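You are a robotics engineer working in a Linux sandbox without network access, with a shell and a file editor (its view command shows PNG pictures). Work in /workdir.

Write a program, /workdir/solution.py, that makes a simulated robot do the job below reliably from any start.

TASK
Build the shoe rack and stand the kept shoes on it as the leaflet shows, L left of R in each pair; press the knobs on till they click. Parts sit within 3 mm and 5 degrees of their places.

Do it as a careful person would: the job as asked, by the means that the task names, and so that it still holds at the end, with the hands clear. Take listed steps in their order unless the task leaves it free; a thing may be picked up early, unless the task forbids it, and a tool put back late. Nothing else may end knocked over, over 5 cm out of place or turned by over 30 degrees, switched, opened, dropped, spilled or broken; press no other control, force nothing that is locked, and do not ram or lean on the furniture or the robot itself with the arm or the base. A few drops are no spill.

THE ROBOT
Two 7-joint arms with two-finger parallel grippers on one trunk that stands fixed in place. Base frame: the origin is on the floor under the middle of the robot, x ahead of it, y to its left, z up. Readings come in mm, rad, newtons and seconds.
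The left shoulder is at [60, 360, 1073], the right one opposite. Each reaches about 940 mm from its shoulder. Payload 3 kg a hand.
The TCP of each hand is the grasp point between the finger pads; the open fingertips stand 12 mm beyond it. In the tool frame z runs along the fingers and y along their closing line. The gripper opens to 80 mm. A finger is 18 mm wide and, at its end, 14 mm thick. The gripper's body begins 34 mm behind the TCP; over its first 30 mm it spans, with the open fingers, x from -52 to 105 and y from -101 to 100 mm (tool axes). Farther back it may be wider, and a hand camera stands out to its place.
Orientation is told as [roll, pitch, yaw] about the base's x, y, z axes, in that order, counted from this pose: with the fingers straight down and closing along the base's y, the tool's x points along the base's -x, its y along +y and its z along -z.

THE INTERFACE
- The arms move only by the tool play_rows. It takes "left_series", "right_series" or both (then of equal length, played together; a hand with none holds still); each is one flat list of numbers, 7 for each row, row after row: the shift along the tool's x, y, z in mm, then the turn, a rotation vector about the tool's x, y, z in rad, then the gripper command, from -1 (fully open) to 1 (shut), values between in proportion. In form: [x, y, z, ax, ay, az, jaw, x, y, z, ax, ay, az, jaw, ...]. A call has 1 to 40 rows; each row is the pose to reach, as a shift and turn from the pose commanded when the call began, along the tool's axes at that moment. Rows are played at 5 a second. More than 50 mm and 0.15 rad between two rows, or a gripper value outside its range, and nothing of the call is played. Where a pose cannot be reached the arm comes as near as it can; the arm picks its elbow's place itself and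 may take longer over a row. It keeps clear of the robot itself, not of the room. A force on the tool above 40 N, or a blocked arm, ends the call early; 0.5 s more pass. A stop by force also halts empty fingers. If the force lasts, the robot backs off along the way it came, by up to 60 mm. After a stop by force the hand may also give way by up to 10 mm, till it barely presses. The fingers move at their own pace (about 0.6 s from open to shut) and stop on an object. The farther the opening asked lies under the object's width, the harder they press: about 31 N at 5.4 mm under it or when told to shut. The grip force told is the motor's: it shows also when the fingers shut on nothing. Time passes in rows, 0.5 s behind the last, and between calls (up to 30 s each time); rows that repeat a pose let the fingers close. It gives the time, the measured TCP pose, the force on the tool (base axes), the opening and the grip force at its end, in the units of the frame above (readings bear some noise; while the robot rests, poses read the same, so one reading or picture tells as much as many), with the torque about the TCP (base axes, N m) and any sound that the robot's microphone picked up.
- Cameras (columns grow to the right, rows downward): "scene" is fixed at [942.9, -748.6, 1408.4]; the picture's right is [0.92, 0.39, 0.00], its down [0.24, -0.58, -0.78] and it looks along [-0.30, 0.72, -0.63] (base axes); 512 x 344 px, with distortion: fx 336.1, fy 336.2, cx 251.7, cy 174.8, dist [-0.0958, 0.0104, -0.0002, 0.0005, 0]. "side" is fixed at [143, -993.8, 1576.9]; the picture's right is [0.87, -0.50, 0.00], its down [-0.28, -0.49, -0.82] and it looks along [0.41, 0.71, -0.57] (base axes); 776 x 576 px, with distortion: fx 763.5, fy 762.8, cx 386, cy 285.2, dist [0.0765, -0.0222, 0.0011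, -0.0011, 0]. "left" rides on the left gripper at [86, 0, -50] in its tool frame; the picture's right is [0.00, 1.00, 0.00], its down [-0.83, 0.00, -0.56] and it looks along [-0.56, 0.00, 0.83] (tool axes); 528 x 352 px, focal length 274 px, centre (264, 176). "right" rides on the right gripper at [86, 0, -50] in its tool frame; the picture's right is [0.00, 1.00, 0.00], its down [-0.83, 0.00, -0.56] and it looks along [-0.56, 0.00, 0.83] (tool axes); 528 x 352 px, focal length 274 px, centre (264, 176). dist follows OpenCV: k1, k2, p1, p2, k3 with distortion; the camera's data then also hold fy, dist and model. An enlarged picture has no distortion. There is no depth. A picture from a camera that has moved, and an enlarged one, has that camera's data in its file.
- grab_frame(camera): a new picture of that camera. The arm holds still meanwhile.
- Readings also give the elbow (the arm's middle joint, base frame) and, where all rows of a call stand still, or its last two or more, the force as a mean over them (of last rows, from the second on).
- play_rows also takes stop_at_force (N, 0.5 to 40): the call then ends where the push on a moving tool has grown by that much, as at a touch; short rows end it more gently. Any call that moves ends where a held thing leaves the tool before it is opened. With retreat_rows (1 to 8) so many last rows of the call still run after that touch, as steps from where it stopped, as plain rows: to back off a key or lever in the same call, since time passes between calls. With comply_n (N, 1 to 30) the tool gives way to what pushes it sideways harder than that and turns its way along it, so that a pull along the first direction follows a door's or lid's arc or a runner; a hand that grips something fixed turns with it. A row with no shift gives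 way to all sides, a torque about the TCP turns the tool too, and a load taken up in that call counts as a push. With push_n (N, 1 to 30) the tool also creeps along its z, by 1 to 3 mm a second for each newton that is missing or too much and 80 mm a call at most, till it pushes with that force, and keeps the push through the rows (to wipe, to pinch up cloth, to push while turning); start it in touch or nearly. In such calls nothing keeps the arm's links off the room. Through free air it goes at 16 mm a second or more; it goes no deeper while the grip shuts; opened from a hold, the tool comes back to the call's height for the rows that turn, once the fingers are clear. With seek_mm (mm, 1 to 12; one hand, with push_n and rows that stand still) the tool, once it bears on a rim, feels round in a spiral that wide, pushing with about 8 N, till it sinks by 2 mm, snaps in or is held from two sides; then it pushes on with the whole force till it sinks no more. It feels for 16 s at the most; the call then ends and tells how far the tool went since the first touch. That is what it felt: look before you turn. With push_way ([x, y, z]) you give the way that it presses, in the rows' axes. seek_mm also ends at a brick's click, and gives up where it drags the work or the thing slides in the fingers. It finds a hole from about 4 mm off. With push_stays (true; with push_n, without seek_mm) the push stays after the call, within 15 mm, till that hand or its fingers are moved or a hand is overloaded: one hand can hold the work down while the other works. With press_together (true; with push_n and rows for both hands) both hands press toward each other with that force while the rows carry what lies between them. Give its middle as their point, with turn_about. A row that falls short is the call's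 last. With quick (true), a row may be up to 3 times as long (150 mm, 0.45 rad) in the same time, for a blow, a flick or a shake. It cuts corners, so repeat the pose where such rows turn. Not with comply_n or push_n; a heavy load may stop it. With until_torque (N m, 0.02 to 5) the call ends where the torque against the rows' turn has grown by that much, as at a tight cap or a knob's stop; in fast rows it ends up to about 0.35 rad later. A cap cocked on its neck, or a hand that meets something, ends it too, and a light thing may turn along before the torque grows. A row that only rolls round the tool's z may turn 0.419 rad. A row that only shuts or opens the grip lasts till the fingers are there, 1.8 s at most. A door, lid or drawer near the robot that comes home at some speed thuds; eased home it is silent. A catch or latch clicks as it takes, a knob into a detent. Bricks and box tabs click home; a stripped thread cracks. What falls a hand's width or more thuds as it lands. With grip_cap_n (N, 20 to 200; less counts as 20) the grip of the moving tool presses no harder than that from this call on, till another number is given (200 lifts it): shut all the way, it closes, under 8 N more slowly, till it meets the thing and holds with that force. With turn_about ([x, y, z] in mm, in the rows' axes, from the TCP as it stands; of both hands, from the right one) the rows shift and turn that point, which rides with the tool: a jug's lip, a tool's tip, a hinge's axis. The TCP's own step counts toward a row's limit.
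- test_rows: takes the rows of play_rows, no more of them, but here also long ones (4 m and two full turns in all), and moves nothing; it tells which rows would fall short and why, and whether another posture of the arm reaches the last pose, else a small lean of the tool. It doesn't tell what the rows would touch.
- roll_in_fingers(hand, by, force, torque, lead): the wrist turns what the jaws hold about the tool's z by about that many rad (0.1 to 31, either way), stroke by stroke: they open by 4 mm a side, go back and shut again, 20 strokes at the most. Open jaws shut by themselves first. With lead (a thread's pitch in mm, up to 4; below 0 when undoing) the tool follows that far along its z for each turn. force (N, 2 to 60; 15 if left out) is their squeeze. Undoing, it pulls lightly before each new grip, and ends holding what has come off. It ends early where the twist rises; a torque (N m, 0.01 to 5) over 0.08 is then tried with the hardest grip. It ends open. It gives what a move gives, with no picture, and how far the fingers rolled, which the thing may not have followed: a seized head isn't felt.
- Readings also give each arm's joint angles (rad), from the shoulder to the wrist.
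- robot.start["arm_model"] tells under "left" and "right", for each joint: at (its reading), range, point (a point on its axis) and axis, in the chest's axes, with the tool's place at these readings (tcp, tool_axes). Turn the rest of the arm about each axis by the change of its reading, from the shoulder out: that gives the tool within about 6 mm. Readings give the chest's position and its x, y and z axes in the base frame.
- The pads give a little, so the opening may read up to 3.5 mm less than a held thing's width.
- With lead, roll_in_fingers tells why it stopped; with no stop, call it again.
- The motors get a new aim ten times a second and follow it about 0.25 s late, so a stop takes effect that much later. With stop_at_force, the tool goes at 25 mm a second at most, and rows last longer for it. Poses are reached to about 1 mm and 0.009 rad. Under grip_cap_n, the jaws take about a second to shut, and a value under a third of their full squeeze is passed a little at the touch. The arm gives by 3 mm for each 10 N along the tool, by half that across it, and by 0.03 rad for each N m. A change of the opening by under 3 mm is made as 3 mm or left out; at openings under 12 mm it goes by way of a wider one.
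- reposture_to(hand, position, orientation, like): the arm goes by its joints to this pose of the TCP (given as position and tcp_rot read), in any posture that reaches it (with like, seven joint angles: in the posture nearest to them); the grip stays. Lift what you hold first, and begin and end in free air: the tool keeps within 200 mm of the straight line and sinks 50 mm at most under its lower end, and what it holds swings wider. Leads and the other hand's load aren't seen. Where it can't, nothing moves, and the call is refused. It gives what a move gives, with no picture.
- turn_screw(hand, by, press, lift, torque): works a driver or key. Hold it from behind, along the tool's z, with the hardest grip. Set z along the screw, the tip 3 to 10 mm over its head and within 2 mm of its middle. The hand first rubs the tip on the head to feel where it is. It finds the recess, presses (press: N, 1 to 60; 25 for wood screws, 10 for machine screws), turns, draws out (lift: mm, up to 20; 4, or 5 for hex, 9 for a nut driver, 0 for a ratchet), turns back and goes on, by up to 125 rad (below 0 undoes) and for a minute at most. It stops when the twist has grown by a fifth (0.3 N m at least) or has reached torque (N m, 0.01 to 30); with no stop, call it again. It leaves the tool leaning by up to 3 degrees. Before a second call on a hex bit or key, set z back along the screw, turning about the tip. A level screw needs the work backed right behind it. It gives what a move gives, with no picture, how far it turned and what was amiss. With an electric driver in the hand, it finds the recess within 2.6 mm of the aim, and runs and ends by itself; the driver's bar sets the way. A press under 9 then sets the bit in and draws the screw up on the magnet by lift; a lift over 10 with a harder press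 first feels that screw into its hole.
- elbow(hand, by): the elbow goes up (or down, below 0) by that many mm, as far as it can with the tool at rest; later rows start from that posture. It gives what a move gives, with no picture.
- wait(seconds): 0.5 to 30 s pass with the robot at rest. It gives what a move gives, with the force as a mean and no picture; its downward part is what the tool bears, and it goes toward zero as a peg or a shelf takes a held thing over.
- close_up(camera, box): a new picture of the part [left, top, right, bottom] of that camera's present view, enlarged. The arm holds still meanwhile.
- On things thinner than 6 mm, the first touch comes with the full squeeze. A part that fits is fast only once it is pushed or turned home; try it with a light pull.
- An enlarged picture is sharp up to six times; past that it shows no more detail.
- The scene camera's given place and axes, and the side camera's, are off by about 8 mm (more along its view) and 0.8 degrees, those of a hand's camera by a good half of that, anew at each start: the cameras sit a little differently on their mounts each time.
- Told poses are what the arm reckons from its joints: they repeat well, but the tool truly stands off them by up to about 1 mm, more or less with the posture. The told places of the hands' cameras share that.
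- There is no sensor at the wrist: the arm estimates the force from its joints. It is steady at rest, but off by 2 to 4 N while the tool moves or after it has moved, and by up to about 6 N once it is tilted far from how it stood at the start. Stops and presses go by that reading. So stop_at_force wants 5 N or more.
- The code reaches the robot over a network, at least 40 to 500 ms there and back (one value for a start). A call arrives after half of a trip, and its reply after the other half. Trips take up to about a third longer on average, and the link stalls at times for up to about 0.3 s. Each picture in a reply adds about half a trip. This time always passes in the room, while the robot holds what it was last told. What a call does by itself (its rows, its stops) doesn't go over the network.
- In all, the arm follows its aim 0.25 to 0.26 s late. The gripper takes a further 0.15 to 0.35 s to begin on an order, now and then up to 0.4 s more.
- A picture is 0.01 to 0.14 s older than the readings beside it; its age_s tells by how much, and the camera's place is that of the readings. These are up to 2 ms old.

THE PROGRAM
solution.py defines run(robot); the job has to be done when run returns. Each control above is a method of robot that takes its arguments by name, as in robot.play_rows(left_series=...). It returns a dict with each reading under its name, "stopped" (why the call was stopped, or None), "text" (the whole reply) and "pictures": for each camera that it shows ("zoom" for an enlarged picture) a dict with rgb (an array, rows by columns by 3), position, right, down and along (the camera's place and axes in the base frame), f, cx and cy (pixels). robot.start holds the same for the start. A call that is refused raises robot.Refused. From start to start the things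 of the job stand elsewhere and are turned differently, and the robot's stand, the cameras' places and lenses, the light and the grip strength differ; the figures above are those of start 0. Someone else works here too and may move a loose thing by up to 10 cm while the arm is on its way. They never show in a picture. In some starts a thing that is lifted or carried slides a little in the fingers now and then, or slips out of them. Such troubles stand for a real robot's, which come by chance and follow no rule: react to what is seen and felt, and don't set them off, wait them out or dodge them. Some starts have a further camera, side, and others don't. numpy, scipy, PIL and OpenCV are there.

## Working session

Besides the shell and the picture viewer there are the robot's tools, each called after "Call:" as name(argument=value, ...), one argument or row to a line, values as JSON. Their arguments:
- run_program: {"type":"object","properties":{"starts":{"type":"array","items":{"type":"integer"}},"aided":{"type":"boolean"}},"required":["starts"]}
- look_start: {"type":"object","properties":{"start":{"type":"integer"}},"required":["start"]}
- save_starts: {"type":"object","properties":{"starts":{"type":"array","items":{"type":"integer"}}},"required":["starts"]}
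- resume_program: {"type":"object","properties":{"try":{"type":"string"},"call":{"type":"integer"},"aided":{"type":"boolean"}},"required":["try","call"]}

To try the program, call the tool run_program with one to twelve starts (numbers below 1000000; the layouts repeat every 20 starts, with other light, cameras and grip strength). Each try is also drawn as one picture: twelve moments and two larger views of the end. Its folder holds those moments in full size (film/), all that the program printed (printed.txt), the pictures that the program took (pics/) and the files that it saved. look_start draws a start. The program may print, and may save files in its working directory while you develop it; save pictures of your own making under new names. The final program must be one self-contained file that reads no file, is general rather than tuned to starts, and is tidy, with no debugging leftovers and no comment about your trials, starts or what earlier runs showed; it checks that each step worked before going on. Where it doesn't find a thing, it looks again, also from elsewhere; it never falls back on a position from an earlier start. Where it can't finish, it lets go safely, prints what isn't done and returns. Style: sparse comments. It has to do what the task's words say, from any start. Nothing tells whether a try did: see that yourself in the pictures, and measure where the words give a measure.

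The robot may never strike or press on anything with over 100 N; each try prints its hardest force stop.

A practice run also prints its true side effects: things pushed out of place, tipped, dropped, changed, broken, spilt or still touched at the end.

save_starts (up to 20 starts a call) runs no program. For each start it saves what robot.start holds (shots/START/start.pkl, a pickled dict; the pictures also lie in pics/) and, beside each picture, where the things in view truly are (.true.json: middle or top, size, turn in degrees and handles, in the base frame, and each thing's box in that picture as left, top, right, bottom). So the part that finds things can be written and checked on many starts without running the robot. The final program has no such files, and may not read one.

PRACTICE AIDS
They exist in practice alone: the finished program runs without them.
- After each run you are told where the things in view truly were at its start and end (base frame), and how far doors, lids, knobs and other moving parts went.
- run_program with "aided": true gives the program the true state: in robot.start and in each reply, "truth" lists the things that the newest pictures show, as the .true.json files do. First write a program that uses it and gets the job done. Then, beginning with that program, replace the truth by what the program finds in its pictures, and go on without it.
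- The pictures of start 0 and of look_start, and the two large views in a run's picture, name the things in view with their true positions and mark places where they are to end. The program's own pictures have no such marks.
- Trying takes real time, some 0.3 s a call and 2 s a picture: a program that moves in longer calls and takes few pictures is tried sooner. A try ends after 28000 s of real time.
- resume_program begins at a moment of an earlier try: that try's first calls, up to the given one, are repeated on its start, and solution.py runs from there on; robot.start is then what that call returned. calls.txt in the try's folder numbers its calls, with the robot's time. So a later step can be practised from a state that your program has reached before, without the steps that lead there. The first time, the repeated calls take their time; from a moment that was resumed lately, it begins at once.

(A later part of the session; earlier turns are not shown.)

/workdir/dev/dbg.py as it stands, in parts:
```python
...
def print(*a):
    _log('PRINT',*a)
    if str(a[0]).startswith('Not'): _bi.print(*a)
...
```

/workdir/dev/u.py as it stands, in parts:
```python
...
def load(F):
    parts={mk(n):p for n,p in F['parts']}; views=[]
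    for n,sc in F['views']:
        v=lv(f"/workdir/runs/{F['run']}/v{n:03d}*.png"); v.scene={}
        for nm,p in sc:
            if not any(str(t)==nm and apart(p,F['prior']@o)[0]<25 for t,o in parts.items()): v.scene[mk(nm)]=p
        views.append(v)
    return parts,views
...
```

Call:
run_program(
  starts=[72,80,81,82,83,84,85,86,87,88,89,90],
  aided=true,
)

```text
start 72: the program ran to its end; ended at 744 s after 349 calls; force stops 0; side effects: none; picture: runs/024_start72/film.png
truly, at the start (base frame, mm): shoe rack base middle [663.0, 106.0, 757.0], turned -85.0 degrees; slatted rack shelf middle [542.0, 541.0, 751.0], turned -165.0 degrees; rack post middle [494.0, 319.0, 823.0], turned -89.0 degrees; rack post middle [569.0, 319.0, 823.0], turned -89.0 degrees; rack post middle [644.0, 320.0, 823.0], turned -89.0 degrees; rack post middle [719.0, 321.0, 823.0], turned -89.0 degrees; toddler boot middle [695.0, -294.0, 784.0], turned -84.0 degrees; toddler boot middle [526.0, -134.0, 784.0], turned -91.0 degrees; toddler strap shoe middle [530.0, -218.0, 767.0], turned -85.0 degrees; toddler strap shoe middle [688.0, -127.0, 767.0], turned -90.0 degrees; toddler trainer middle [533.0, -301.0, 774.0], turned -92.0 degrees; toddler trainer middle [691.0, -210.0, 774.0], turned -86.0 degrees; rack knob middle [494.0, 145.0, 756.0], turned 82.0 degrees; rack knob middle [486.0, 92.0, 756.0], turned 82.0 degrees; rack knob middle [478.0, 38.0, 756.0], turned 82.0 degrees; rack knob middle [470.0, -15.0, 756.0], turned 82.0 degrees
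truly, at the end (base frame, mm): shoe rack base middle [663.0, 106.0, 757.0], turned -85.0 degrees; slatted rack shelf middle [663.0, 106.0, 890.0], turned -175.0 degrees; rack post middle [744.0, -34.0, 835.0], turned -176.0 degrees; rack post middle [718.0, 258.0, 835.0], turned -85.0 degrees; rack post middle [609.0, -47.0, 835.0], turned -85.0 degrees; rack post middle [582.0, 246.0, 835.0], turned -85.0 degrees; toddler boot middle [659.0, 137.0, 801.0], turned -84.0 degrees; toddler boot middle [664.0, 73.0, 801.0], turned -85.0 degrees; toddler strap shoe middle [653.0, 204.0, 911.0], turned -85.0 degrees; toddler strap shoe middle [658.0, 140.0, 911.0], turned -84.0 degrees; toddler trainer middle [666.0, 70.0, 918.0], turned -84.0 degrees; toddler trainer middle [672.0, 7.0, 918.0], turned -85.0 degrees; rack knob middle [718.0, 259.0, 914.0], turned 57.0 degrees; rack knob middle [582.0, 246.0, 914.0], turned 52.0 degrees; rack knob middle [609.0, -47.0, 914.0], turned 85.0 degrees; rack knob middle [744.0, -34.0, 914.0], turned 58.0 degrees

start 80: the program ran to its end; ended at 1185 s after 505 calls; force stops 0; side effects: none; picture: runs/024_start80/film.png
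truly, at the start (base frame, mm): shoe rack base middle [789.0, 9.0, 757.0], turned -92.0 degrees; slatted rack shelf middle [745.0, 427.0, 751.0], turned 59.0 degrees; rack post middle [618.0, 214.0, 823.0], turned -87.0 degrees; rack post middle [693.0, 217.0, 823.0], turned -87.0 degrees; rack post middle [767.0, 221.0, 823.0], turned -87.0 degrees; rack post middle [842.0, 224.0, 823.0], turned -87.0 degrees; toddler boot middle [791.0, -397.0, 784.0], turned -87.0 degrees; toddler boot middle [633.0, -227.0, 784.0], turned -94.0 degrees; toddler strap shoe middle [623.0, -303.0, 767.0], turned 91.0 degrees; toddler strap shoe middle [795.0, -231.0, 767.0], turned -93.0 degrees; toddler trainer middle [629.0, -394.0, 774.0], turned -95.0 degrees; toddler trainer middle [793.0, -314.0, 774.0], turned -89.0 degrees; rack knob middle [601.0, 47.0, 756.0], turned 93.0 degrees; rack knob middle [605.0, -7.0, 756.0], turned 93.0 degrees; rack knob middle [608.0, -61.0, 756.0], turned 93.0 degrees; rack knob middle [611.0, -115.0, 756.0], turned 93.0 degrees
truly, at the end (base frame, mm): shoe rack base middle [789.0, 9.0, 757.0], turned -92.0 degrees; slatted rack shelf middle [789.0, 9.0, 890.0], turned -2.0 degrees; rack post middle [853.0, -140.0, 835.0], turned 178.0 degrees; rack post middle [861.0, 153.0, 835.0], turned -92.0 degrees; rack post middle [717.0, -136.0, 835.0], turned -92.0 degrees; rack post middle [726.0, 157.0, 835.0], turned -92.0 degrees; toddler boot middle [789.0, 41.0, 801.0], turned -91.0 degrees; toddler boot middle [788.0, -24.0, 801.0], turned -92.0 degrees; toddler strap shoe middle [791.0, 106.0, 911.0], turned -92.0 degrees; toddler strap shoe middle [789.0, 43.0, 911.0], turned -90.0 degrees; toddler trainer middle [787.0, -26.0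, 918.0], turned -91.0 degrees; toddler trainer middle [785.0, -90.0, 918.0], turned -92.0 degrees; rack knob middle [861.0, 153.0, 914.0], turned 154.0 degrees; rack knob middle [726.0, 157.0, 914.0], turned 68.0 degrees; rack knob middle [717.0, -136.0, 914.0], turned 119.0 degrees; rack knob middle [853.0, -140.0, 914.0], turned 65.0 degrees

start 81: the program ran to its end; ended at 897 s after 404 calls; force stops 0; side effects: none; picture: runs/024_start81/film.png
truly, at the start (base frame, mm): shoe rack base middle [656.0, 51.0, 757.0], turned -90.0 degrees; slatted rack shelf middle [629.0, 494.0, 751.0], turned 124.0 degrees; rack post middle [487.0, 262.0, 823.0], turned -89.0 degrees; rack post middle [562.0, 263.0, 823.0], turned -89.0 degrees; rack post middle [637.0, 265.0, 823.0], turned -89.0 degrees; rack post middle [712.0, 267.0, 823.0], turned -89.0 degrees; toddler boot middle [685.0, -346.0, 784.0], turned -86.0 degrees; toddler boot middle [523.0, -179.0, 784.0], turned -93.0 degrees; toddler strap shoe middle [523.0, -263.0, 767.0], turned -87.0 degrees; toddler strap shoe middle [685.0, -179.0, 767.0], turned -92.0 degrees; toddler trainer middle [523.0, -346.0, 774.0], turned -94.0 degrees; toddler trainer middle [685.0, -262.0, 774.0], turned -88.0 degrees; rack knob middle [499.0, 97.0, 756.0], turned 81.0 degrees; rack knob middle [491.0, 44.0, 756.0], turned 81.0 degrees; rack knob middle [483.0, -10.0, 756.0], turned 81.0 degrees; rack knob middle [475.0, -63.0, 756.0], turned 81.0 degrees
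truly, at the end (base frame, mm): shoe rack base middle [656.0, 51.0, 757.0], turned -90.0 degrees; slatted rack shelf middle [656.0, 51.0, 890.0], turned 0.0 degrees; rack post middle [725.0, -95.0, 835.0], turned -89.0 degrees; rack post middle [724.0, 199.0, 835.0], turned -90.0 degrees; rack post middle [589.0, -96.0, 835.0], turned -90.0 degrees; rack post middle [588.0, 198.0, 835.0], turned -90.0 degrees; toddler boot middle [655.0, 83.0, 801.0], turned -88.0 degrees; toddler boot middle [655.0, 20.0, 801.0], turned -90.0 degrees; toddler strap shoe middle [656.0, 149.0, 911.0], turned -89.0 degrees; toddler strap shoe middle [655.0, 86.0, 911.0], turned -89.0 degrees; toddler trainer middle [656.0, 17.0, 918.0], turned -89.0 degrees; toddler trainer middle [655.0, -46.0, 918.0], turned -90.0 degrees; rack knob middle [724.0, 199.0, 914.0], turned 25.0 degrees; rack knob middle [588.0, 198.0, 914.0], turned 54.0 degrees; rack knob middle [589.0, -96.0, 914.0], turned 17.0 degrees; rack knob middle [725.0, -95.0, 914.0], turned 114.0 degrees

start 82: the program ran to its end; ended at 901 s after 412 calls; force stops 0; side effects: none; picture: runs/024_start82/film.png
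truly, at the start (base frame, mm): shoe rack base middle [744.0, 13.0, 757.0], turned -90.0 degrees; slatted rack shelf middle [724.0, 378.0, 751.0], turned -92.0 degrees; rack post middle [604.0, 226.0, 823.0], turned -89.0 degrees; rack post middle [679.0, 227.0, 823.0], turned -89.0 degrees; rack post middle [754.0, 229.0, 823.0], turned -89.0 degrees; rack post middle [829.0, 230.0, 823.0], turned -89.0 degrees; toddler boot middle [791.0, -404.0, 784.0], turned -88.0 degrees; toddler boot middle [636.0, -231.0, 784.0], turned -95.0 degrees; toddler strap shoe middle [633.0, -315.0, 767.0], turned -89.0 degrees; toddler strap shoe middle [791.0, -227.0, 767.0], turned 103.0 degrees; toddler trainer middle [629.0, -398.0, 774.0], turned -96.0 degrees; toddler trainer middle [794.0, -321.0, 774.0], turned -90.0 degrees; rack knob middle [592.0, 85.0, 756.0], turned 91.0 degrees; rack knob middle [593.0, 31.0, 756.0], turned 91.0 degrees; rack knob middle [594.0, -23.0, 756.0], turned 91.0 degrees; rack knob middle [595.0, -77.0, 756.0], turned 91.0 degrees
truly, at the end (base frame, mm): shoe rack base middle [744.0, 13.0, 757.0], turned -90.0 degrees; slatted rack shelf middle [744.0, 13.0, 890.0], turned 180.0 degrees; rack post middle [812.0, -134.0, 835.0], turned -180.0 degrees; rack post middle [813.0, 159.0, 835.0], turned 0.0 degrees; rack post middle [676.0, -134.0, 835.0], turned -179.0 degrees; rack post middle [677.0, 160.0, 835.0], turned -90.0 degrees; toddler boot middle [743.0, 44.0, 801.0], turned -89.0 degrees; toddler boot middle [744.0, -19.0, 801.0], turned -91.0 degrees; toddler strap shoe middle [744.0, 112.0, 911.0], turned -90.0 degrees; toddler strap shoe middle [743.0, 49.0, 911.0], turned -90.0 degrees; toddler trainer middle [744.0,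 -23.0, 918.0], turned -90.0 degrees; toddler trainer middle [743.0, -85.0, 918.0], turned -90.0 degrees; rack knob middle [813.0, 159.0, 914.0], turned 91.0 degrees; rack knob middle [677.0, 160.0, 914.0], turned 29.0 degrees; rack knob middle [676.0, -134.0, 914.0], turned 157.0 degrees; rack knob middle [812.0, -134.0, 914.0], turned 123.0 degrees

start 83: the program ran to its end; ended at 793 s after 344 calls; force stops 0; side effects: none; picture: runs/024_start83/film.png
truly, at the start (base frame, mm): shoe rack base middle [653.0, -47.0, 757.0], turned -92.0 degrees; slatted rack shelf middle [693.0, 367.0, 751.0], turned -95.0 degrees; rack post middle [498.0, 185.0, 823.0], turned -93.0 degrees; rack post middle [573.0, 182.0, 823.0], turned -93.0 degrees; rack post middle [648.0, 178.0, 823.0], turned -93.0 degrees; rack post middle [723.0, 175.0, 823.0], turned -93.0 degrees; toddler boot middle [691.0, -458.0, 784.0], turned -88.0 degrees; toddler boot middle [535.0, -285.0, 784.0], turned -95.0 degrees; toddler strap shoe middle [532.0, -369.0, 767.0], turned -89.0 degrees; toddler strap shoe middle [697.0, -291.0, 767.0], turned -94.0 degrees; toddler trainer middle [529.0, -452.0, 774.0], turned -96.0 degrees; toddler trainer middle [694.0, -374.0, 774.0], turned -90.0 degrees; rack knob middle [468.0, 7.0, 756.0], turned 98.0 degrees; rack knob middle [476.0, -46.0, 756.0], turned 98.0 degrees; rack knob middle [483.0, -100.0, 756.0], turned 98.0 degrees; rack knob middle [490.0, -153.0, 756.0], turned 98.0 degrees
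truly, at the end (base frame, mm): shoe rack base middle [653.0, -47.0, 757.0], turned -92.0 degrees; slatted rack shelf middle [652.0, -47.0, 890.0], turned 178.0 degrees; rack post middle [715.0, -197.0, 835.0], turned -93.0 degrees; rack post middle [727.0, 97.0, 835.0], turned -93.0 degrees; rack post middle [579.0, -191.0, 835.0], turned -93.0 degrees; rack post middle [591.0, 103.0, 835.0], turned -93.0 degrees; toddler boot middle [653.0, -16.0, 801.0], turned -90.0 degrees; toddler boot middle [650.0, -80.0, 801.0], turned -92.0 degrees; toddler strap shoe middle [656.0, 51.0, 911.0], turned -92.0 degrees; toddler strap shoe middle [655.0, -13.0, 911.0], turned -92.0 degrees; toddler trainer middle [651.0, -83.0, 918.0], turned -93.0 degrees; toddler trainer middle [647.0, -146.0, 918.0], turned -92.0 degrees; rack knob middle [727.0, 97.0, 914.0], turned 131.0 degrees; rack knob middle [591.0, 103.0, 914.0], turned 151.0 degrees; rack knob middle [579.0, -191.0, 914.0], turned 122.0 degrees; rack knob middle [715.0, -197.0, 914.0], turned 126.0 degrees

start 84: the program ran to its end; ended at 1096 s after 449 calls; force stops 0; side effects: none; picture: runs/024_start84/film.png
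truly, at the start (base frame, mm): shoe rack base middle [699.0, 69.0, 757.0], turned -90.0 degrees; slatted rack shelf middle [710.0, 480.0, 751.0], turned 105.0 degrees; rack post middle [544.0, 280.0, 823.0], turned -88.0 degrees; rack post middle [619.0, 283.0, 823.0], turned -88.0 degrees; rack post middle [694.0, 286.0, 823.0], turned -88.0 degrees; rack post middle [769.0, 288.0, 823.0], turned -88.0 degrees; toddler boot middle [745.0, -343.0, 784.0], turned -86.0 degrees; toddler boot middle [584.0, -176.0, 784.0], turned -93.0 degrees; toddler strap shoe middle [583.0, -260.0, 767.0], turned -87.0 degrees; toddler strap shoe middle [746.0, -177.0, 767.0], turned -92.0 degrees; toddler trainer middle [583.0, -343.0, 774.0], turned -94.0 degrees; toddler trainer middle [745.0, -260.0, 774.0], turned -88.0 degrees; rack knob middle [548.0, 122.0, 756.0], turned 90.0 degrees; rack knob middle [547.0, 68.0, 756.0], turned 90.0 degrees; rack knob middle [547.0, 14.0, 756.0], turned 90.0 degrees; rack knob middle [547.0, -40.0, 756.0], turned 90.0 degrees
truly, at the end (base frame, mm): shoe rack base middle [699.0, 69.0, 757.0], turned -90.0 degrees; slatted rack shelf middle [700.0, 69.0, 890.0], turned 0.0 degrees; rack post middle [768.0, -78.0, 835.0], turned -90.0 degrees; rack post middle [767.0, 216.0, 835.0], turned -90.0 degrees; rack post middle [631.0, -79.0, 835.0], turned -90.0 degrees; rack post middle [631.0, 215.0, 835.0], turned -90.0 degrees; toddler boot middle [699.0, 100.0, 801.0], turned -89.0 degrees; toddler boot middle [699.0, 36.0, 801.0], turned -90.0 degrees; toddler strap shoe middle [698.0, 166.0, 911.0], turned -91.0 degrees; toddler strap shoe middle [698.0, 104.0, 911.0], turned -90.0 degrees; toddler trainer middle [698.0, 33.0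, 918.0], turned -89.0 degrees; toddler trainer middle [699.0, -31.0, 918.0], turned -90.0 degrees; rack knob middle [767.0, 216.0, 914.0], turned 25.0 degrees; rack knob middle [631.0, 215.0, 914.0], turned 34.0 degrees; rack knob middle [631.0, -79.0, 914.0], turned 3.0 degrees; rack knob middle [768.0, -78.0, 914.0], turned 149.0 degrees

start 85: the program ran to its end; ended at 852 s after 380 calls; force stops 0; side effects: none; picture: runs/024_start85/film.png
truly, at the start (base frame, mm): shoe rack base middle [685.0, 49.0, 757.0], turned -89.0 degrees; slatted rack shelf middle [676.0, 472.0, 751.0], turned -114.0 degrees; rack post middle [490.0, 287.0, 823.0], turned -90.0 degrees; rack post middle [565.0, 287.0, 823.0], turned -90.0 degrees; rack post middle [640.0, 287.0, 823.0], turned -90.0 degrees; rack post middle [715.0, 287.0, 823.0], turned -90.0 degrees; toddler boot middle [669.0, -345.0, 784.0], turned -85.0 degrees; toddler boot middle [504.0, -181.0, 784.0], turned -92.0 degrees; toddler strap shoe middle [506.0, -265.0, 767.0], turned -86.0 degrees; toddler strap shoe middle [666.0, -179.0, 767.0], turned -91.0 degrees; toddler trainer middle [507.0, -348.0, 774.0], turned -93.0 degrees; toddler trainer middle [668.0, -262.0, 774.0], turned -87.0 degrees; rack knob middle [502.0, 147.0, 756.0], turned 88.0 degrees; rack knob middle [500.0, 93.0, 756.0], turned 88.0 degrees; rack knob middle [498.0, 39.0, 756.0], turned 88.0 degrees; rack knob middle [495.0, -15.0, 756.0], turned 88.0 degrees
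truly, at the end (base frame, mm): shoe rack base middle [685.0, 49.0, 757.0], turned -89.0 degrees; slatted rack shelf middle [686.0, 50.0, 890.0], turned -179.0 degrees; rack post middle [756.0, -97.0, 835.0], turned -89.0 degrees; rack post middle [752.0, 197.0, 835.0], turned -89.0 degrees; rack post middle [620.0, -99.0, 835.0], turned -90.0 degrees; rack post middle [616.0, 195.0, 835.0], turned -90.0 degrees; toddler boot middle [685.0, 81.0, 801.0], turned -88.0 degrees; toddler boot middle [685.0, 16.0, 801.0], turned -90.0 degrees; toddler strap shoe middle [685.0, 147.0, 911.0], turned -89.0 degrees; toddler strap shoe middle [683.0, 85.0, 911.0], turned -88.0 degrees; toddler trainer middle [686.0, 14.0, 918.0], turned -89.0 degrees; toddler trainer middle [687.0, -50.0, 918.0], turned -90.0 degrees; rack knob middle [752.0, 197.0, 914.0], turned 61.0 degrees; rack knob middle [616.0, 195.0, 914.0], turned 111.0 degrees; rack knob middle [620.0, -99.0, 914.0], turned 59.0 degrees; rack knob middle [756.0, -97.0, 914.0], turned 59.0 degrees

start 86: the program ran to its end; ended at 489 s after 279 calls; force stops 0; side effects: none; picture: runs/024_start86/film.png
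truly, at the start (base frame, mm): shoe rack base middle [586.0, 100.0, 757.0], turned -91.0 degrees; slatted rack shelf middle [521.0, 492.0, 751.0], turned -100.0 degrees; rack post middle [417.0, 333.0, 823.0], turned -94.0 degrees; rack post middle [492.0, 329.0, 823.0], turned -94.0 degrees; rack post middle [567.0, 324.0, 823.0], turned -94.0 degrees; rack post middle [642.0, 319.0, 823.0], turned -94.0 degrees; toddler boot middle [587.0, -299.0, 784.0], turned -88.0 degrees; toddler boot middle [430.0, -128.0, 784.0], turned -95.0 degrees; toddler strap shoe middle [427.0, -212.0, 767.0], turned -89.0 degrees; toddler strap shoe middle [592.0, -132.0, 767.0], turned -94.0 degrees; toddler trainer middle [425.0, -294.0, 774.0], turned -96.0 degrees; toddler trainer middle [589.0, -215.0, 774.0], turned -90.0 degrees; rack knob middle [430.0, 200.0, 756.0], turned 81.0 degrees; rack knob middle [422.0, 146.0, 756.0], turned 81.0 degrees; rack knob middle [414.0, 93.0, 756.0], turned 81.0 degrees; rack knob middle [405.0, 40.0, 756.0], turned 81.0 degrees
truly, at the end (base frame, mm): shoe rack base middle [586.0, 100.0, 757.0], turned -91.0 degrees; slatted rack shelf middle [589.0, 97.0, 923.0], turned 171.0 degrees; rack post middle [652.0, -48.0, 835.0], turned -91.0 degrees; rack post middle [657.0, 246.0, 835.0], turned -91.0 degrees; rack post middle [515.0, -46.0, 835.0], turned -91.0 degrees; rack post middle [521.0, 248.0, 835.0], turned -91.0 degrees; toddler boot middle [586.0, 132.0, 801.0], turned -90.0 degrees; toddler boot middle [584.0, 67.0, 801.0], turned -91.0 degrees; toddler strap shoe middle [427.0, -212.0, 767.0], turned -89.0 degrees; toddler strap shoe middle [592.0, -132.0, 767.0], turned -94.0 degrees; toddler trainer middle [425.0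, -295.0, 774.0], turned -96.0 degrees; toddler trainer middle [589.0, -215.0, 774.0], turned -90.0 degrees; rack knob middle [430.0, 200.0, 756.0], turned 81.0 degrees; rack knob middle [422.0, 146.0, 756.0], turned 81.0 degrees; rack knob middle [414.0, 93.0, 756.0], turned 81.0 degrees; rack knob middle [405.0, 40.0, 756.0], turned 81.0 degrees
Not done: shelf, knob, knob, knob, knob, strap shoe L, strap shoe R, trainer L, trainer R

start 87: the program ran to its end; ended at 919 s after 433 calls; force stops 1, the hardest at 40 N; side effects: none; picture: runs/024_start87/film.png
truly, at the start (base frame, mm): shoe rack base middle [672.0, 49.0, 757.0], turned -89.0 degrees; slatted rack shelf middle [654.0, 493.0, 751.0], turned 118.0 degrees; rack post middle [511.0, 268.0, 823.0], turned -87.0 degrees; rack post middle [586.0, 273.0, 823.0], turned -87.0 degrees; rack post middle [661.0, 277.0, 823.0], turned -87.0 degrees; rack post middle [735.0, 281.0, 823.0], turned -87.0 degrees; toddler boot middle [689.0, -353.0, 784.0], turned -86.0 degrees; toddler boot middle [527.0, -186.0, 784.0], turned -93.0 degrees; toddler strap shoe middle [527.0, -270.0, 767.0], turned -87.0 degrees; toddler strap shoe middle [689.0, -186.0, 767.0], turned -92.0 degrees; toddler trainer middle [527.0, -353.0, 774.0], turned -94.0 degrees; toddler trainer middle [689.0, -269.0, 774.0], turned -88.0 degrees; rack knob middle [517.0, 159.0, 756.0], turned 86.0 degrees; rack knob middle [513.0, 105.0, 756.0], turned 86.0 degrees; rack knob middle [509.0, 51.0, 756.0], turned 86.0 degrees; rack knob middle [505.0, -3.0, 756.0], turned 86.0 degrees
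truly, at the end (base frame, mm): shoe rack base middle [672.0, 49.0, 757.0], turned -89.0 degrees; slatted rack shelf middle [671.0, 49.0, 890.0], turned 1.0 degrees; rack post middle [742.0, -97.0, 835.0], turned -89.0 degrees; rack post middle [738.0, 197.0, 835.0], turned -89.0 degrees; rack post middle [605.0, -99.0, 835.0], turned -89.0 degrees; rack post middle [602.0, 195.0, 835.0], turned -89.0 degrees; toddler boot middle [672.0, 81.0, 801.0], turned -88.0 degrees; toddler boot middle [672.0, 17.0, 801.0], turned -89.0 degrees; toddler strap shoe middle [671.0, 147.0, 911.0], turned -89.0 degrees; toddler strap shoe middle [672.0, 84.0, 911.0], turned -89.0 degrees; toddler trainer middle [672.0, 14.0, 918.0], turned -89.0 degrees; toddler trainer middle [672.0, -49.0, 918.0], turned -90.0 degrees; rack knob middle [738.0, 197.0, 914.0], turned 61.0 degrees; rack knob middle [602.0, 195.0, 914.0], turned 56.0 degrees; rack knob middle [605.0, -99.0, 914.0], turned 27.0 degrees; rack knob middle [742.0, -97.0, 914.0], turned 114.0 degrees

start 88: the program ran to its end; ended at 1022 s after 418 calls; force stops 0; side effects: none; picture: runs/024_start88/film.png
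truly, at the start (base frame, mm): shoe rack base middle [712.0, 105.0, 757.0], turned -84.0 degrees; slatted rack shelf middle [677.0, 522.0, 751.0], turned 105.0 degrees; rack post middle [532.0, 326.0, 823.0], turned -89.0 degrees; rack post middle [607.0, 327.0, 823.0], turned -89.0 degrees; rack post middle [682.0, 328.0, 823.0], turned -89.0 degrees; rack post middle [757.0, 329.0, 823.0], turned -89.0 degrees; toddler boot middle [739.0, -303.0, 784.0], turned -86.0 degrees; toddler boot middle [577.0, -136.0, 784.0], turned -93.0 degrees; toddler strap shoe middle [577.0, -220.0, 767.0], turned -87.0 degrees; toddler strap shoe middle [739.0, -136.0, 767.0], turned -92.0 degrees; toddler trainer middle [577.0, -303.0, 774.0], turned -94.0 degrees; toddler trainer middle [739.0, -219.0, 774.0], turned -88.0 degrees; rack knob middle [529.0, 146.0, 756.0], turned 87.0 degrees; rack knob middle [526.0, 92.0, 756.0], turned 87.0 degrees; rack knob middle [524.0, 38.0, 756.0], turned 87.0 degrees; rack knob middle [521.0, -16.0, 756.0], turned 87.0 degrees
truly, at the end (base frame, mm): shoe rack base middle [712.0, 105.0, 757.0], turned -84.0 degrees; slatted rack shelf middle [712.0, 105.0, 890.0], turned 6.0 degrees; rack post middle [796.0, -34.0, 835.0], turned -83.0 degrees; rack post middle [661.0, -49.0, 835.0], turned -84.0 degrees; rack post middle [628.0, 243.0, 835.0], turned -83.0 degrees; toddler boot middle [707.0, 136.0, 801.0], turned -83.0 degrees; toddler boot middle [714.0, 72.0, 801.0], turned -86.0 degrees; toddler strap shoe middle [700.0, 203.0, 911.0], turned -84.0 degrees; toddler strap shoe middle [708.0, 139.0, 911.0], turned -84.0 degrees; toddler trainer middle [715.0, 70.0, 918.0], turned -83.0 degrees; toddler trainer middle [721.0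, 6.0, 918.0], turned -83.0 degrees; rack knob middle [763.0, 258.0, 914.0], turned 67.0 degrees; rack knob middle [628.0, 243.0, 914.0], turned 66.0 degrees; rack knob middle [661.0, -49.0, 914.0], turned 86.0 degrees; rack knob middle [796.0, -34.0, 914.0], turned 65.0 degrees; white power plug middle [519.0, -593.0, 758.0], turned 0.0 degrees

start 89: the program ran to its end; ended at 953 s after 407 calls; force stops 0; side effects: none; picture: runs/024_start89/film.png
truly, at the start (base frame, mm): shoe rack base middle [705.0, 58.0, 757.0], turned -96.0 degrees; slatted rack shelf middle [610.0, 502.0, 751.0], turned 29.0 degrees; rack post middle [552.0, 276.0, 823.0], turned -90.0 degrees; rack post middle [627.0, 276.0, 823.0], turned -90.0 degrees; rack post middle [702.0, 276.0, 823.0], turned -90.0 degrees; rack post middle [777.0, 275.0, 823.0], turned -90.0 degrees; toddler boot middle [738.0, -353.0, 784.0], turned -88.0 degrees; toddler boot middle [582.0, -181.0, 784.0], turned -95.0 degrees; toddler strap shoe middle [579.0, -264.0, 767.0], turned -89.0 degrees; toddler strap shoe middle [744.0, -186.0, 767.0], turned -94.0 degrees; toddler trainer middle [576.0, -347.0, 774.0], turned -96.0 degrees; toddler trainer middle [741.0, -269.0, 774.0], turned -90.0 degrees; rack knob middle [517.0, 110.0, 756.0], turned 87.0 degrees; rack knob middle [515.0, 56.0, 756.0], turned 87.0 degrees; rack knob middle [512.0, 2.0, 756.0], turned 87.0 degrees; rack knob middle [509.0, -52.0, 756.0], turned 87.0 degrees
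truly, at the end (base frame, mm): shoe rack base middle [705.0, 58.0, 757.0], turned -96.0 degrees; slatted rack shelf middle [705.0, 59.0, 890.0], turned -6.0 degrees; rack post middle [757.0, -95.0, 835.0], turned -96.0 degrees; rack post middle [789.0, 197.0, 835.0], turned -96.0 degrees; rack post middle [622.0, -81.0, 835.0], turned -97.0 degrees; rack post middle [654.0, 212.0, 835.0], turned -97.0 degrees; toddler boot middle [708.0, 90.0, 801.0], turned -95.0 degrees; toddler boot middle [702.0, 26.0, 801.0], turned -97.0 degrees; toddler strap shoe middle [716.0, 155.0, 911.0], turned -97.0 degrees; toddler strap shoe middle [708.0, 93.0, 911.0], turned -96.0 degrees; toddler trainer middle [700.0, 22.0, 918.0], turned -96.0 degrees; toddler trainer middle [694.0, -40.0, 918.0], turned -95.0 degrees; rack knob middle [789.0, 197.0, 914.0], turned 103.0 degrees; rack knob middle [654.0, 212.0, 914.0], turned 82.0 degrees; rack knob middle [622.0, -81.0, 914.0], turned 51.0 degrees; rack knob middle [757.0, -95.0, 914.0], turned 22.0 degrees

start 90: the program ran to its end; ended at 972 s after 455 calls; force stops 0; side effects: none; picture: runs/024_start90/film.png
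truly, at the start (base frame, mm): shoe rack base middle [705.0, 48.0, 757.0], turned -90.0 degrees; slatted rack shelf middle [648.0, 498.0, 751.0], turned -15.0 degrees; rack post middle [560.0, 262.0, 823.0], turned -88.0 degrees; rack post middle [635.0, 264.0, 823.0], turned -88.0 degrees; rack post middle [710.0, 266.0, 823.0], turned -88.0 degrees; rack post middle [785.0, 268.0, 823.0], turned -88.0 degrees; toddler boot middle [739.0, -353.0, 784.0], turned -86.0 degrees; toddler boot middle [577.0, -186.0, 784.0], turned -93.0 degrees; toddler strap shoe middle [577.0, -270.0, 767.0], turned -87.0 degrees; toddler strap shoe middle [739.0, -186.0, 767.0], turned -92.0 degrees; toddler trainer middle [577.0, -353.0, 774.0], turned -94.0 degrees; toddler trainer middle [739.0, -269.0, 774.0], turned -88.0 degrees; rack knob middle [529.0, 84.0, 756.0], turned 92.0 degrees; rack knob middle [531.0, 30.0, 756.0], turned 92.0 degrees; rack knob middle [532.0, -24.0, 756.0], turned 92.0 degrees; rack knob middle [534.0, -78.0, 756.0], turned 92.0 degrees
truly, at the end (base frame, mm): shoe rack base middle [705.0, 48.0, 757.0], turned -90.0 degrees; slatted rack shelf middle [704.0, 48.0, 890.0], turned -1.0 degrees; rack post middle [772.0, -100.0, 835.0], turned -90.0 degrees; rack post middle [636.0, -99.0, 835.0], turned -90.0 degrees; rack post middle [638.0, 195.0, 835.0], turned -90.0 degrees; toddler boot middle [704.0, 79.0, 801.0], turned -90.0 degrees; toddler boot middle [704.0, 15.0, 801.0], turned -91.0 degrees; toddler strap shoe middle [705.0, 144.0, 911.0], turned -91.0 degrees; toddler strap shoe middle [704.0, 83.0, 911.0], turned -90.0 degrees; toddler trainer middle [705.0, 11.0, 918.0], turned -90.0 degrees; toddler trainer middle [703.0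, -52.0, 918.0], turned -91.0 degrees; rack knob middle [774.0, 194.0, 914.0], turned 65.0 degrees; rack knob middle [638.0, 195.0, 914.0], turned 62.0 degrees; rack knob middle [636.0, -99.0, 914.0], turned 30.0 degrees; rack knob middle [772.0, -100.0, 914.0], turned 112.0 degrees; white power plug middle [519.0, -643.0, 758.0], turned 0.0 degrees
```

```bash
cd /workdir; dev/pr 024 50; dev/lg 024_start86 175 230 "^ *[0-9]+ (take|fit_shelf|PRINT|lower|attempt-fit|fit[0-9]+ (watch_p|.*shelf))" | cut -c1-150 | head -30
```

```text
72:
80: 108 post did not go into its socket;+++++ 366 fingers met something over strap shoe L;
81:
82: 302 this is strap shoe L, not strap shoe R; 347 no grip took strap shoe R straight to its pla;
83:
84: 231 rack's corner is not where it was; 331 shoe met something over its place;++ 342 OUT;
85: 262 knob is not where it was;
86: 178 shelf's holes are not in sight;+ 202 no grip took shelf straight to its place;+++++ 279 Not done: shelf, knob, knob, knob, knob, stra;
87: 223 fingers met something over shelf;+
88:
89: 93 post did not go into its socket;
90: 188 shelf's holes are not in sight;+ 224 no grip took shelf straight to its place;
 178 fit121 fit_shelf-measure_shelf shelf [62, 63, 64] s0.53 [0.3 4.7 -4.8] [2.6 0.8 -0.5] err [3.4 4.5] z 12.6 yaw -1.0 tilt 2.7/12
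 178 fit122 fit_shelf-measure_shelf shelf [62, 63, 64] s0.52 [0.3 4.5 -2.9] [1. 0.8 -0.5] err [3.4 4.6] z 14.7 yaw -1.0 tilt 3.5/12
 178 fit123 fit_shelf-measure_shelf shelf [62, 63, 64] s0.33 [1.9 -5. 0.5] [-0.2 -1. 1.3] err [5.1 -6.3] z 18.1 yaw 0.9 tilt 2.9/12
 178 fit124 fit_shelf-measure_shelf shelf [62, 63, 64] s0.46 [9.2 -2.5 -6.1] [-3.3 3. -3.6] err [11.7 -2.5] z 11.1 yaw -4.0 tilt 3.4/12
 178 fit125 fit_shelf-measure_shelf shelf [62, 63, 64] s0.16 [-1.3 -13.6 5.4] [-3.7 -2.2 1.6] err [1.9 -15.6] z 24.1 yaw 1.2 tilt 9.0/12
 178 fit126 fit_shelf-measure_shelf shelf [62, 63, 64] s0.49 [0.3 4.8 -3.5] [0.8 0.7 -0.5] err [3.4 4.2] z 7.9 yaw -1.0 tilt 1.0/12
 178 fit127 fit_shelf-measure_shelf shelf [62, 63, 64] s0.41 [8.7 -2.3 -5.6] [-3.1 3.2 -3.4] err [11.1 -3.1] z 5.7 yaw -3.8 tilt 3.2/12
 178 fit128 fit_shelf-measure_shelf shelf [62, 63, 64] s0.38 [0.2 5. -5.2] [2.6 0.8 -0.5] err [3.4 4.] z 5.9 yaw -1.0 tilt 0.6/12
 178 fit129 fit_shelf-measure_shelf shelf [62, 63, 64] s0.27 [5.5 -2.1 -0.9] [-1.5 1.6 -1.5] err [8.3 -2.1] z 10.3 yaw -1.9 tilt 3.8/12
 178 fit130 fit_shelf-measure_shelf shelf [62, 63, 64] s0.31 [4.4 -9.7 2.1] [-1.1 -0.8 1.2] err [7.4 -11.7] z 14.4 yaw 0.7 tilt 6.2/12
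 178 fit131 fit_shelf-measure_shelf shelf [62, 63, 64] s0.54 [-3.2 -0.3 -5.2] [2.4 0. 0.7] err [0.1 6.5] z 12.1 yaw 0.2 tilt 2.4/12
 178 fit132 fit_shelf-measure_shelf shelf [62, 63, 64] s0.52 [0.3 -2.5 -2.8] [0.9 0.8 -0.5] err [3.4 4.5] z 14.5 yaw -1.0 tilt 3.4/12
 178 fit133 fit_shelf-measure_shelf shelf [62, 63, 64] s0.56 [1.2 6.9 2.8] [1.5 -0.8 0.9] err [4.8 13.] z 19.9 yaw 0.4 tilt 1.3/12
 178 fit134 fit_shelf-measure_shelf shelf [62, 63, 64] s0.51 [0.3 -2.6 -0.9] [-0.9 0.7 -0.6] err [3.4 4.6] z 16.3 yaw -1.0 tilt 4.1/12
 178 fit135 fit_shelf-measure_shelf shelf [62, 63, 64] s0.56 [1.2 6.9 1.8] [3.5 -0.7 0.9] err [4.8 12.9] z 18.5 yaw 0.4 tilt 1.7/12
 178 fit136 fit_shelf-measure_shelf shelf [62, 63, 64] s0.48 [0.3 -2.2 -3.5] [0.8 0.7 -0.5] err [3.4 4.2] z 7.8 yaw -1.0 tilt 1.0/12
 178 fit137 fit_shelf-measure_shelf shelf [62, 63, 64] s0.54 [0.3 -2.3 -1.4] [-0.9 0.7 -0.5] err [3.4 4.3] z 9.9 yaw -1.0 tilt 1.7/12
 178 fit138 fit_shelf-measure_shelf shelf [62, 63, 64] s0.45 [-3.1 -0. -5.1] [2.6 0.1 0.7] err [0.2 6.1] z 6.2 yaw 0.2 tilt 0.2/12
 178 fit139 fit_shelf-measure_shelf shelf [62, 63, 64] s0.53 [0.3 -2.3 0.8] [-2.6 0.7 -0.6] err [3.4 4.5] z 12.0 yaw -1.0 tilt 2.5/12
 178 fit140 fit_shelf-measure_shelf shelf [62, 63, 64] s0.37 [1.1 6.5 3.4] [1.8 -0.7 0.9] err [4.7 12.2] z 14.1 yaw 0.5 tilt 3.3/12
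 178 fit141 fit_shelf-measure_shelf shelf [62, 63, 64] s0.39 [10.1 3.3 -9.1] [-0.4 3. -3.6] err [12.6 -4.8] z 8.4 yaw -4.1 tilt 2.9/12
 178 fit142 fit_shelf-measure_shelf shelf [62, 63, 64] s0.34 [10.2 -4.9 1.7] [-4.1 1.4 -2.3] err [12.7 -13.2] z 18.9 yaw -2.8 tilt 2.1/12
 178 fit143 fit_shelf-measure_shelf shelf [62, 63, 64] s0.42 [9. -2.5 -3.4] [-1.8 0.7 -1.2] err [11.7 -11.6] z 14.2 yaw -1.7 tilt 4.3/12
 178 fit144 fit_shelf-measure_shelf shelf [62, 63, 64] s0.43 [8.9 1.7 -1.] [-2.5 2.7 -3.3] err [11.4 -5.6] z 16.7 yaw -3.7 tilt 3.6/12
 178 fit145 fit_shelf-measure_shelf shelf [62, 63, 64] s0.34 [1.9 2.1 -1.5] [1.4 -1. 1.3] err [5.1 -6.7] z 15.8 yaw 0.9 tilt 3.8/12
 178 fit146 fit_shelf-measure_shelf shelf [62, 63, 64] s0.42 [12. -6. 2.8] [-3.6 1.7 -2.8] err [14.4 -14.7] z 14.3 yaw -3.3 tilt 3.9/12
 178 fit147 fit_shelf-measure_shelf shelf [62, 63, 64] s0.31 [8.6 2.1 -2.] [-2.8 2.8 -3.2] err [11. -5.8] z 9.5 yaw -3.6 tilt 2.7/12
 178 fit148 fit_shelf-measure_shelf shelf [62, 63, 64] s0.38 [0.2 12. -5.1] [2.5 0.8 -0.5] err [3.4 4.] z 5.8 yaw -1.0 tilt 0.6/12
 178 fit149 fit_shelf-measure_shelf shelf [62, 63, 64] s0.29 [-1.6 4.8 -4.4] [2.8 0.2 -0.1] err [1.6 -0.9] z 7.5 yaw -0.6 tilt 7.8/12
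 178 fit150 fit_shelf-measure_shelf shelf [62, 63, 64] s0.43 [7.9 -1.6 -3.7] [-0.7 1.6 -1.] err [10.5 -11.1] z 7.9 yaw -1.6 tilt 5.9/12
```

```bash
cd /workdir && for a in "86 168 204" "90 178 226" "87 205 262"; do set -- $a; echo == $1; dev/lg 024_start$1 $2 $3 | grep -vE "fit[0-9]+ (fit_shelf|.*tumbled|rack|watch)" | cut -c1-150 | awk '{k=$3 $4; if(!($2 ~ /^fit/ && k==p)) print; p=k}' | head -22; done; cd dev; cat > tr.py <<'E'
import sys,glob,pickle
# tr.py RUN NAME FROM TO : truth of a thing per picture
r,name,a,b=sys.argv[1:5]; p=None
for f in sorted(glob.glob(f'/workdir/runs/{r}/v*.pk')):
    n=int(f.split('/v')[-1][:3])
    if int(a)<=n<=int(b):
        T=[(t['centre'],t['yaw'],t['tilt']) for t in pickle.load(open(f,'rb'))['truth'] or [] if t['name'].endswith(name)]
        if T and T!=p: print(f.split('/')[-1][:-3],T); p=T
E
python tr.py 024_start86 shelf 55 90; python tr.py 024_start90 shelf 55 85
```

```text
== 86
 168 fit119 attempt-sight shelf [60, 61] s0.94 [0.1 -0. -0.1] [-0.1 0. 0.] err [0.5 0.3] z -1.3 yaw -0.1 tilt 0.1/0
 171 take-feel left [508.2, 414.6, 762.2] [0. -0. -10.] F [0.1, 0.4, 1.2] w 26.4 0.0 t359 el [267 325 1323]
 172 take-jaws left [508.0, 414.6, 762.2] [0. -0. -10.] F [-1.9, 0.0, 2.8] w 9.9 24.1 t361 el [267 325 1323]
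 178 PRINT Trouble: the shelf's holes are not in sight
 179 recover-jaws left [507.2, 101.0, 969.6] [0. -0. -92.] F [-0.1, 0.9, -3.8] w 10.8 24.1 t378 el [140 308 1385]
 180 attempt-recover left [507.3, 100.8, 1019.0] [0. -0. -92.] F [1.9, -1.3, -4.0] w 0.0 17.8 stopped in row 9 (left hand): the held thing left the to
 184 PRINT Trouble: the shelf's holes are not in sight
 185 recover-jaws left [507.5, 101.2, 970.2] [0. -0. -92.] F [0.1, 0.5, 0.5] w 0.0 17.5 t386 el [140 307 1384]
 202 PRINT Trouble: no grip took the shelf straight to its place
== 90
 178 fit158 attempt-sight shelf [69, 70] s0.98 [-0.1 0. -0.] [-0.1 -0.1 -0.] err [-1.4 0.] z -0.9 yaw -0.7 tilt 0.1/0
 181 take-feel left [570.4, 519.5, 762.9] [0. 0. -106.] F [2.4, -0.3, 0.8] w 26.2 0.0 t380 el [295 387 1297]
 182 take-jaws left [570.4, 519.6, 763.1] [0. 0. -106.] F [2.3, 0.1, 0.5] w 9.9 32.4 t382 el [295 387 1297]
 188 PRINT Trouble: the shelf's holes are not in sight
 189 recover-jaws left [625.6, 47.1, 970.3] [0. 0. -90.] F [1.0, 1.4, -2.4] w 10.2 33.6 t398 el [229 258 1333]
 190 attempt-recover left [626.1, 47.1, 1002.3] [0. 0. -90.] F [0.7, 0.4, 0.0] w 0.0 24.9 stopped in row 6 (left hand): the held thing left the tool; 
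 194 PRINT Trouble: the shelf's holes are not in sight
 195 recover-jaws left [624.9, 46.8, 970.0] [0. 0. -90.] F [0.8, -0.2, 0.7] w 0.0 25.0 t406 el [228 259 1332]
 215 take-feel left [633.1, 47.8, 933.9] [-0. 0. -90.] F [0.6, 0.0, 1.8] w 25.8 0.1 t444 el [246 251 1318]
 216 take-jaws left [633.2, 47.8, 934.2] [-0. 0. -90.] F [1.0, 0.4, 2.2] w 9.9 33.7 t446 el [246 251 1318]
 220 set_down-feel left [571.2, 520.0, 763.0] [0. 0. -105.] F [0.3, -0.9, -1.2] w 9.9 32.9 TOUCH t459 el [294 390 1297]
 224 fit261 attempt-inspect boot L [89] s0.74 [-0.6 -0.5 0.1] [0. -0. 0.4] err [-0.1 0.3] z -1.4 yaw -0.3 tilt 0.1/0
 224 PRINT Trouble: no grip took the shelf straight to its place
== 87
 206 fit209 attempt-inspect boot L [85] s0.70 [1. 0. 0.2] [-0. -0.1 0.9] err [0.6 0.1] z -5.3 yaw -0.7 tilt 0.4/0
 218 fit217 attempt-sight shelf [92] s0.89 [1.2 2.1 -1.5] [-0.2 -0.2 -0.] err [-0.8 -0.4] z -4.7 yaw 0.2 tilt 0.2/0
 223 take-feel left [693.1, 424.2, 761.5] [0. 0. 28.] F [-0.2, -0.3, -0.4] w 25.8 0.0 TOUCH t446 el [337 333 1244]
 223 PRINT Trouble: the fingers met something over the shelf
 235 fit227 attempt-sight shelf [100] s0.89 [1.4 0.8 -1.6] [-0.1 -0.2 -0.1] err [-1.5 -0.6] z -4.3 yaw 0.1 tilt 0.2/0
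 240 take-feel left [692.6, 424.3, 761.1] [0. 0. 28.] F [-1.0, -2.0, 0.0] w 26.2 0.1 TOUCH t481 el [336 343 1246]
 240 PRINT Trouble: the fingers met something over the shelf
 252 fit237 attempt-sight shelf [108] s0.92 [1.6 1.3 -2.] [-0.2 -0.2 -0.] err [-0.9 -0.6] z -4.5 yaw 0.2 tilt 0.3/0
 257 take-feel left [692.3, 424.1, 761.2] [0. 0. 28.] F [-1.0, -0.4, -0.9] w 25.7 0.1 TOUCH t516 el [336 350 1246]
 258 take-jaws left [692.0, 423.9, 761.4] [0. 0. 28.] F [-0.3, -1.8, 0.8] w 9.9 25.0 stopped in row 1 (left hand): the force on the tool passed its li
v055_find-notice [([521.0, 492.0, 751.0], -100.0, 0)]
v062_measure_shelf-corner_views [([583.0, 100.0, 938.0], 179.0, 12)]
v065_measure_shelf-corner_views [([589.0, 97.0, 923.0], 171.0, 0)]
v055_fit_post-line_up [([648.0, 498.0, 751.0], -15.0, 0)]
v071_measure_shelf-corner_views [([702.0, 46.0, 937.0], 0.0, 11)]
v074_measure_shelf-corner_views [([713.0, 48.0, 923.0], 0.0, 0)]
```

```bash
cd /workdir && sed -n '173,180p' runs/024_start86/calls.txt | cut -c1-150; grep -E "^(17[3-9]) " runs/024_start86/joints.txt | cut -c1-60; cat dev/ev.py; python dev/ev.py 024
```

```text
173 362.6 s play_rows
174 368.6 s play_rows
175 372.6 s play_rows
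176 372.7 s close_up
177 372.9 s close_up
178 373.1 s close_up
179 377.7 s play_rows
180 379.8 s play_rows
173 play_ left [507 413 792] [ 0  0 -9] [ 242  326 1342] [ 2
174 play_ left [517 410 968] [  0   0 -91] [ 103  396 1394] 
175 play_ left [507 100 969] [  0   0 -91] [ 140  308 1385] 
179 play_ left [507 101 969] [  0   0 -91] [ 140  308 1385] 
import sys,glob,re
for d in sorted(glob.glob(f'/workdir/runs/{sys.argv[1]}_*')):
    L=open(d+'/log.txt').read().split('\n'); o=[]; last=''; takes=[]
    for l in L:
        m=re.search(r'take (.*?) \[',l) if ' fit' in l else None
        if m: last=m[1]
        if 'take-jaws' in l: takes.append(last[:2].strip()+(last[-1] if last[-2]==' ' else ''))
        m=re.search(r'(fit_post post|measure_shelf shelf|inspect [a-z ]* [LR]) \[.*?\] s(\S+) \[(.*?)\] \[(.*?)\]',l)
        if m:
            v=[float(x) for x in (m[3]+' '+m[4]).split()]
            if max(map(abs,v))>2.3 and float(m[2])>(.8 if 'shelf' in m[1] else 0): o.append(f"{l.split()[0]}:{m[1].split(' ',1)[1]}{[round(x) for x in v]}".replace(', ',','))
    print(d.split('start')[-1],len(takes),' '.join(o[:6]))Traceback (most recent call last):
  File "/workdir/dev/ev.py", line 7, in <module>
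    if 'take-jaws' in l: takes.append(last[:2].strip()+(last[-1] if last[-2]==' ' else ''))
                                                                    ~~~~^^^^
IndexError: string index out of range
```

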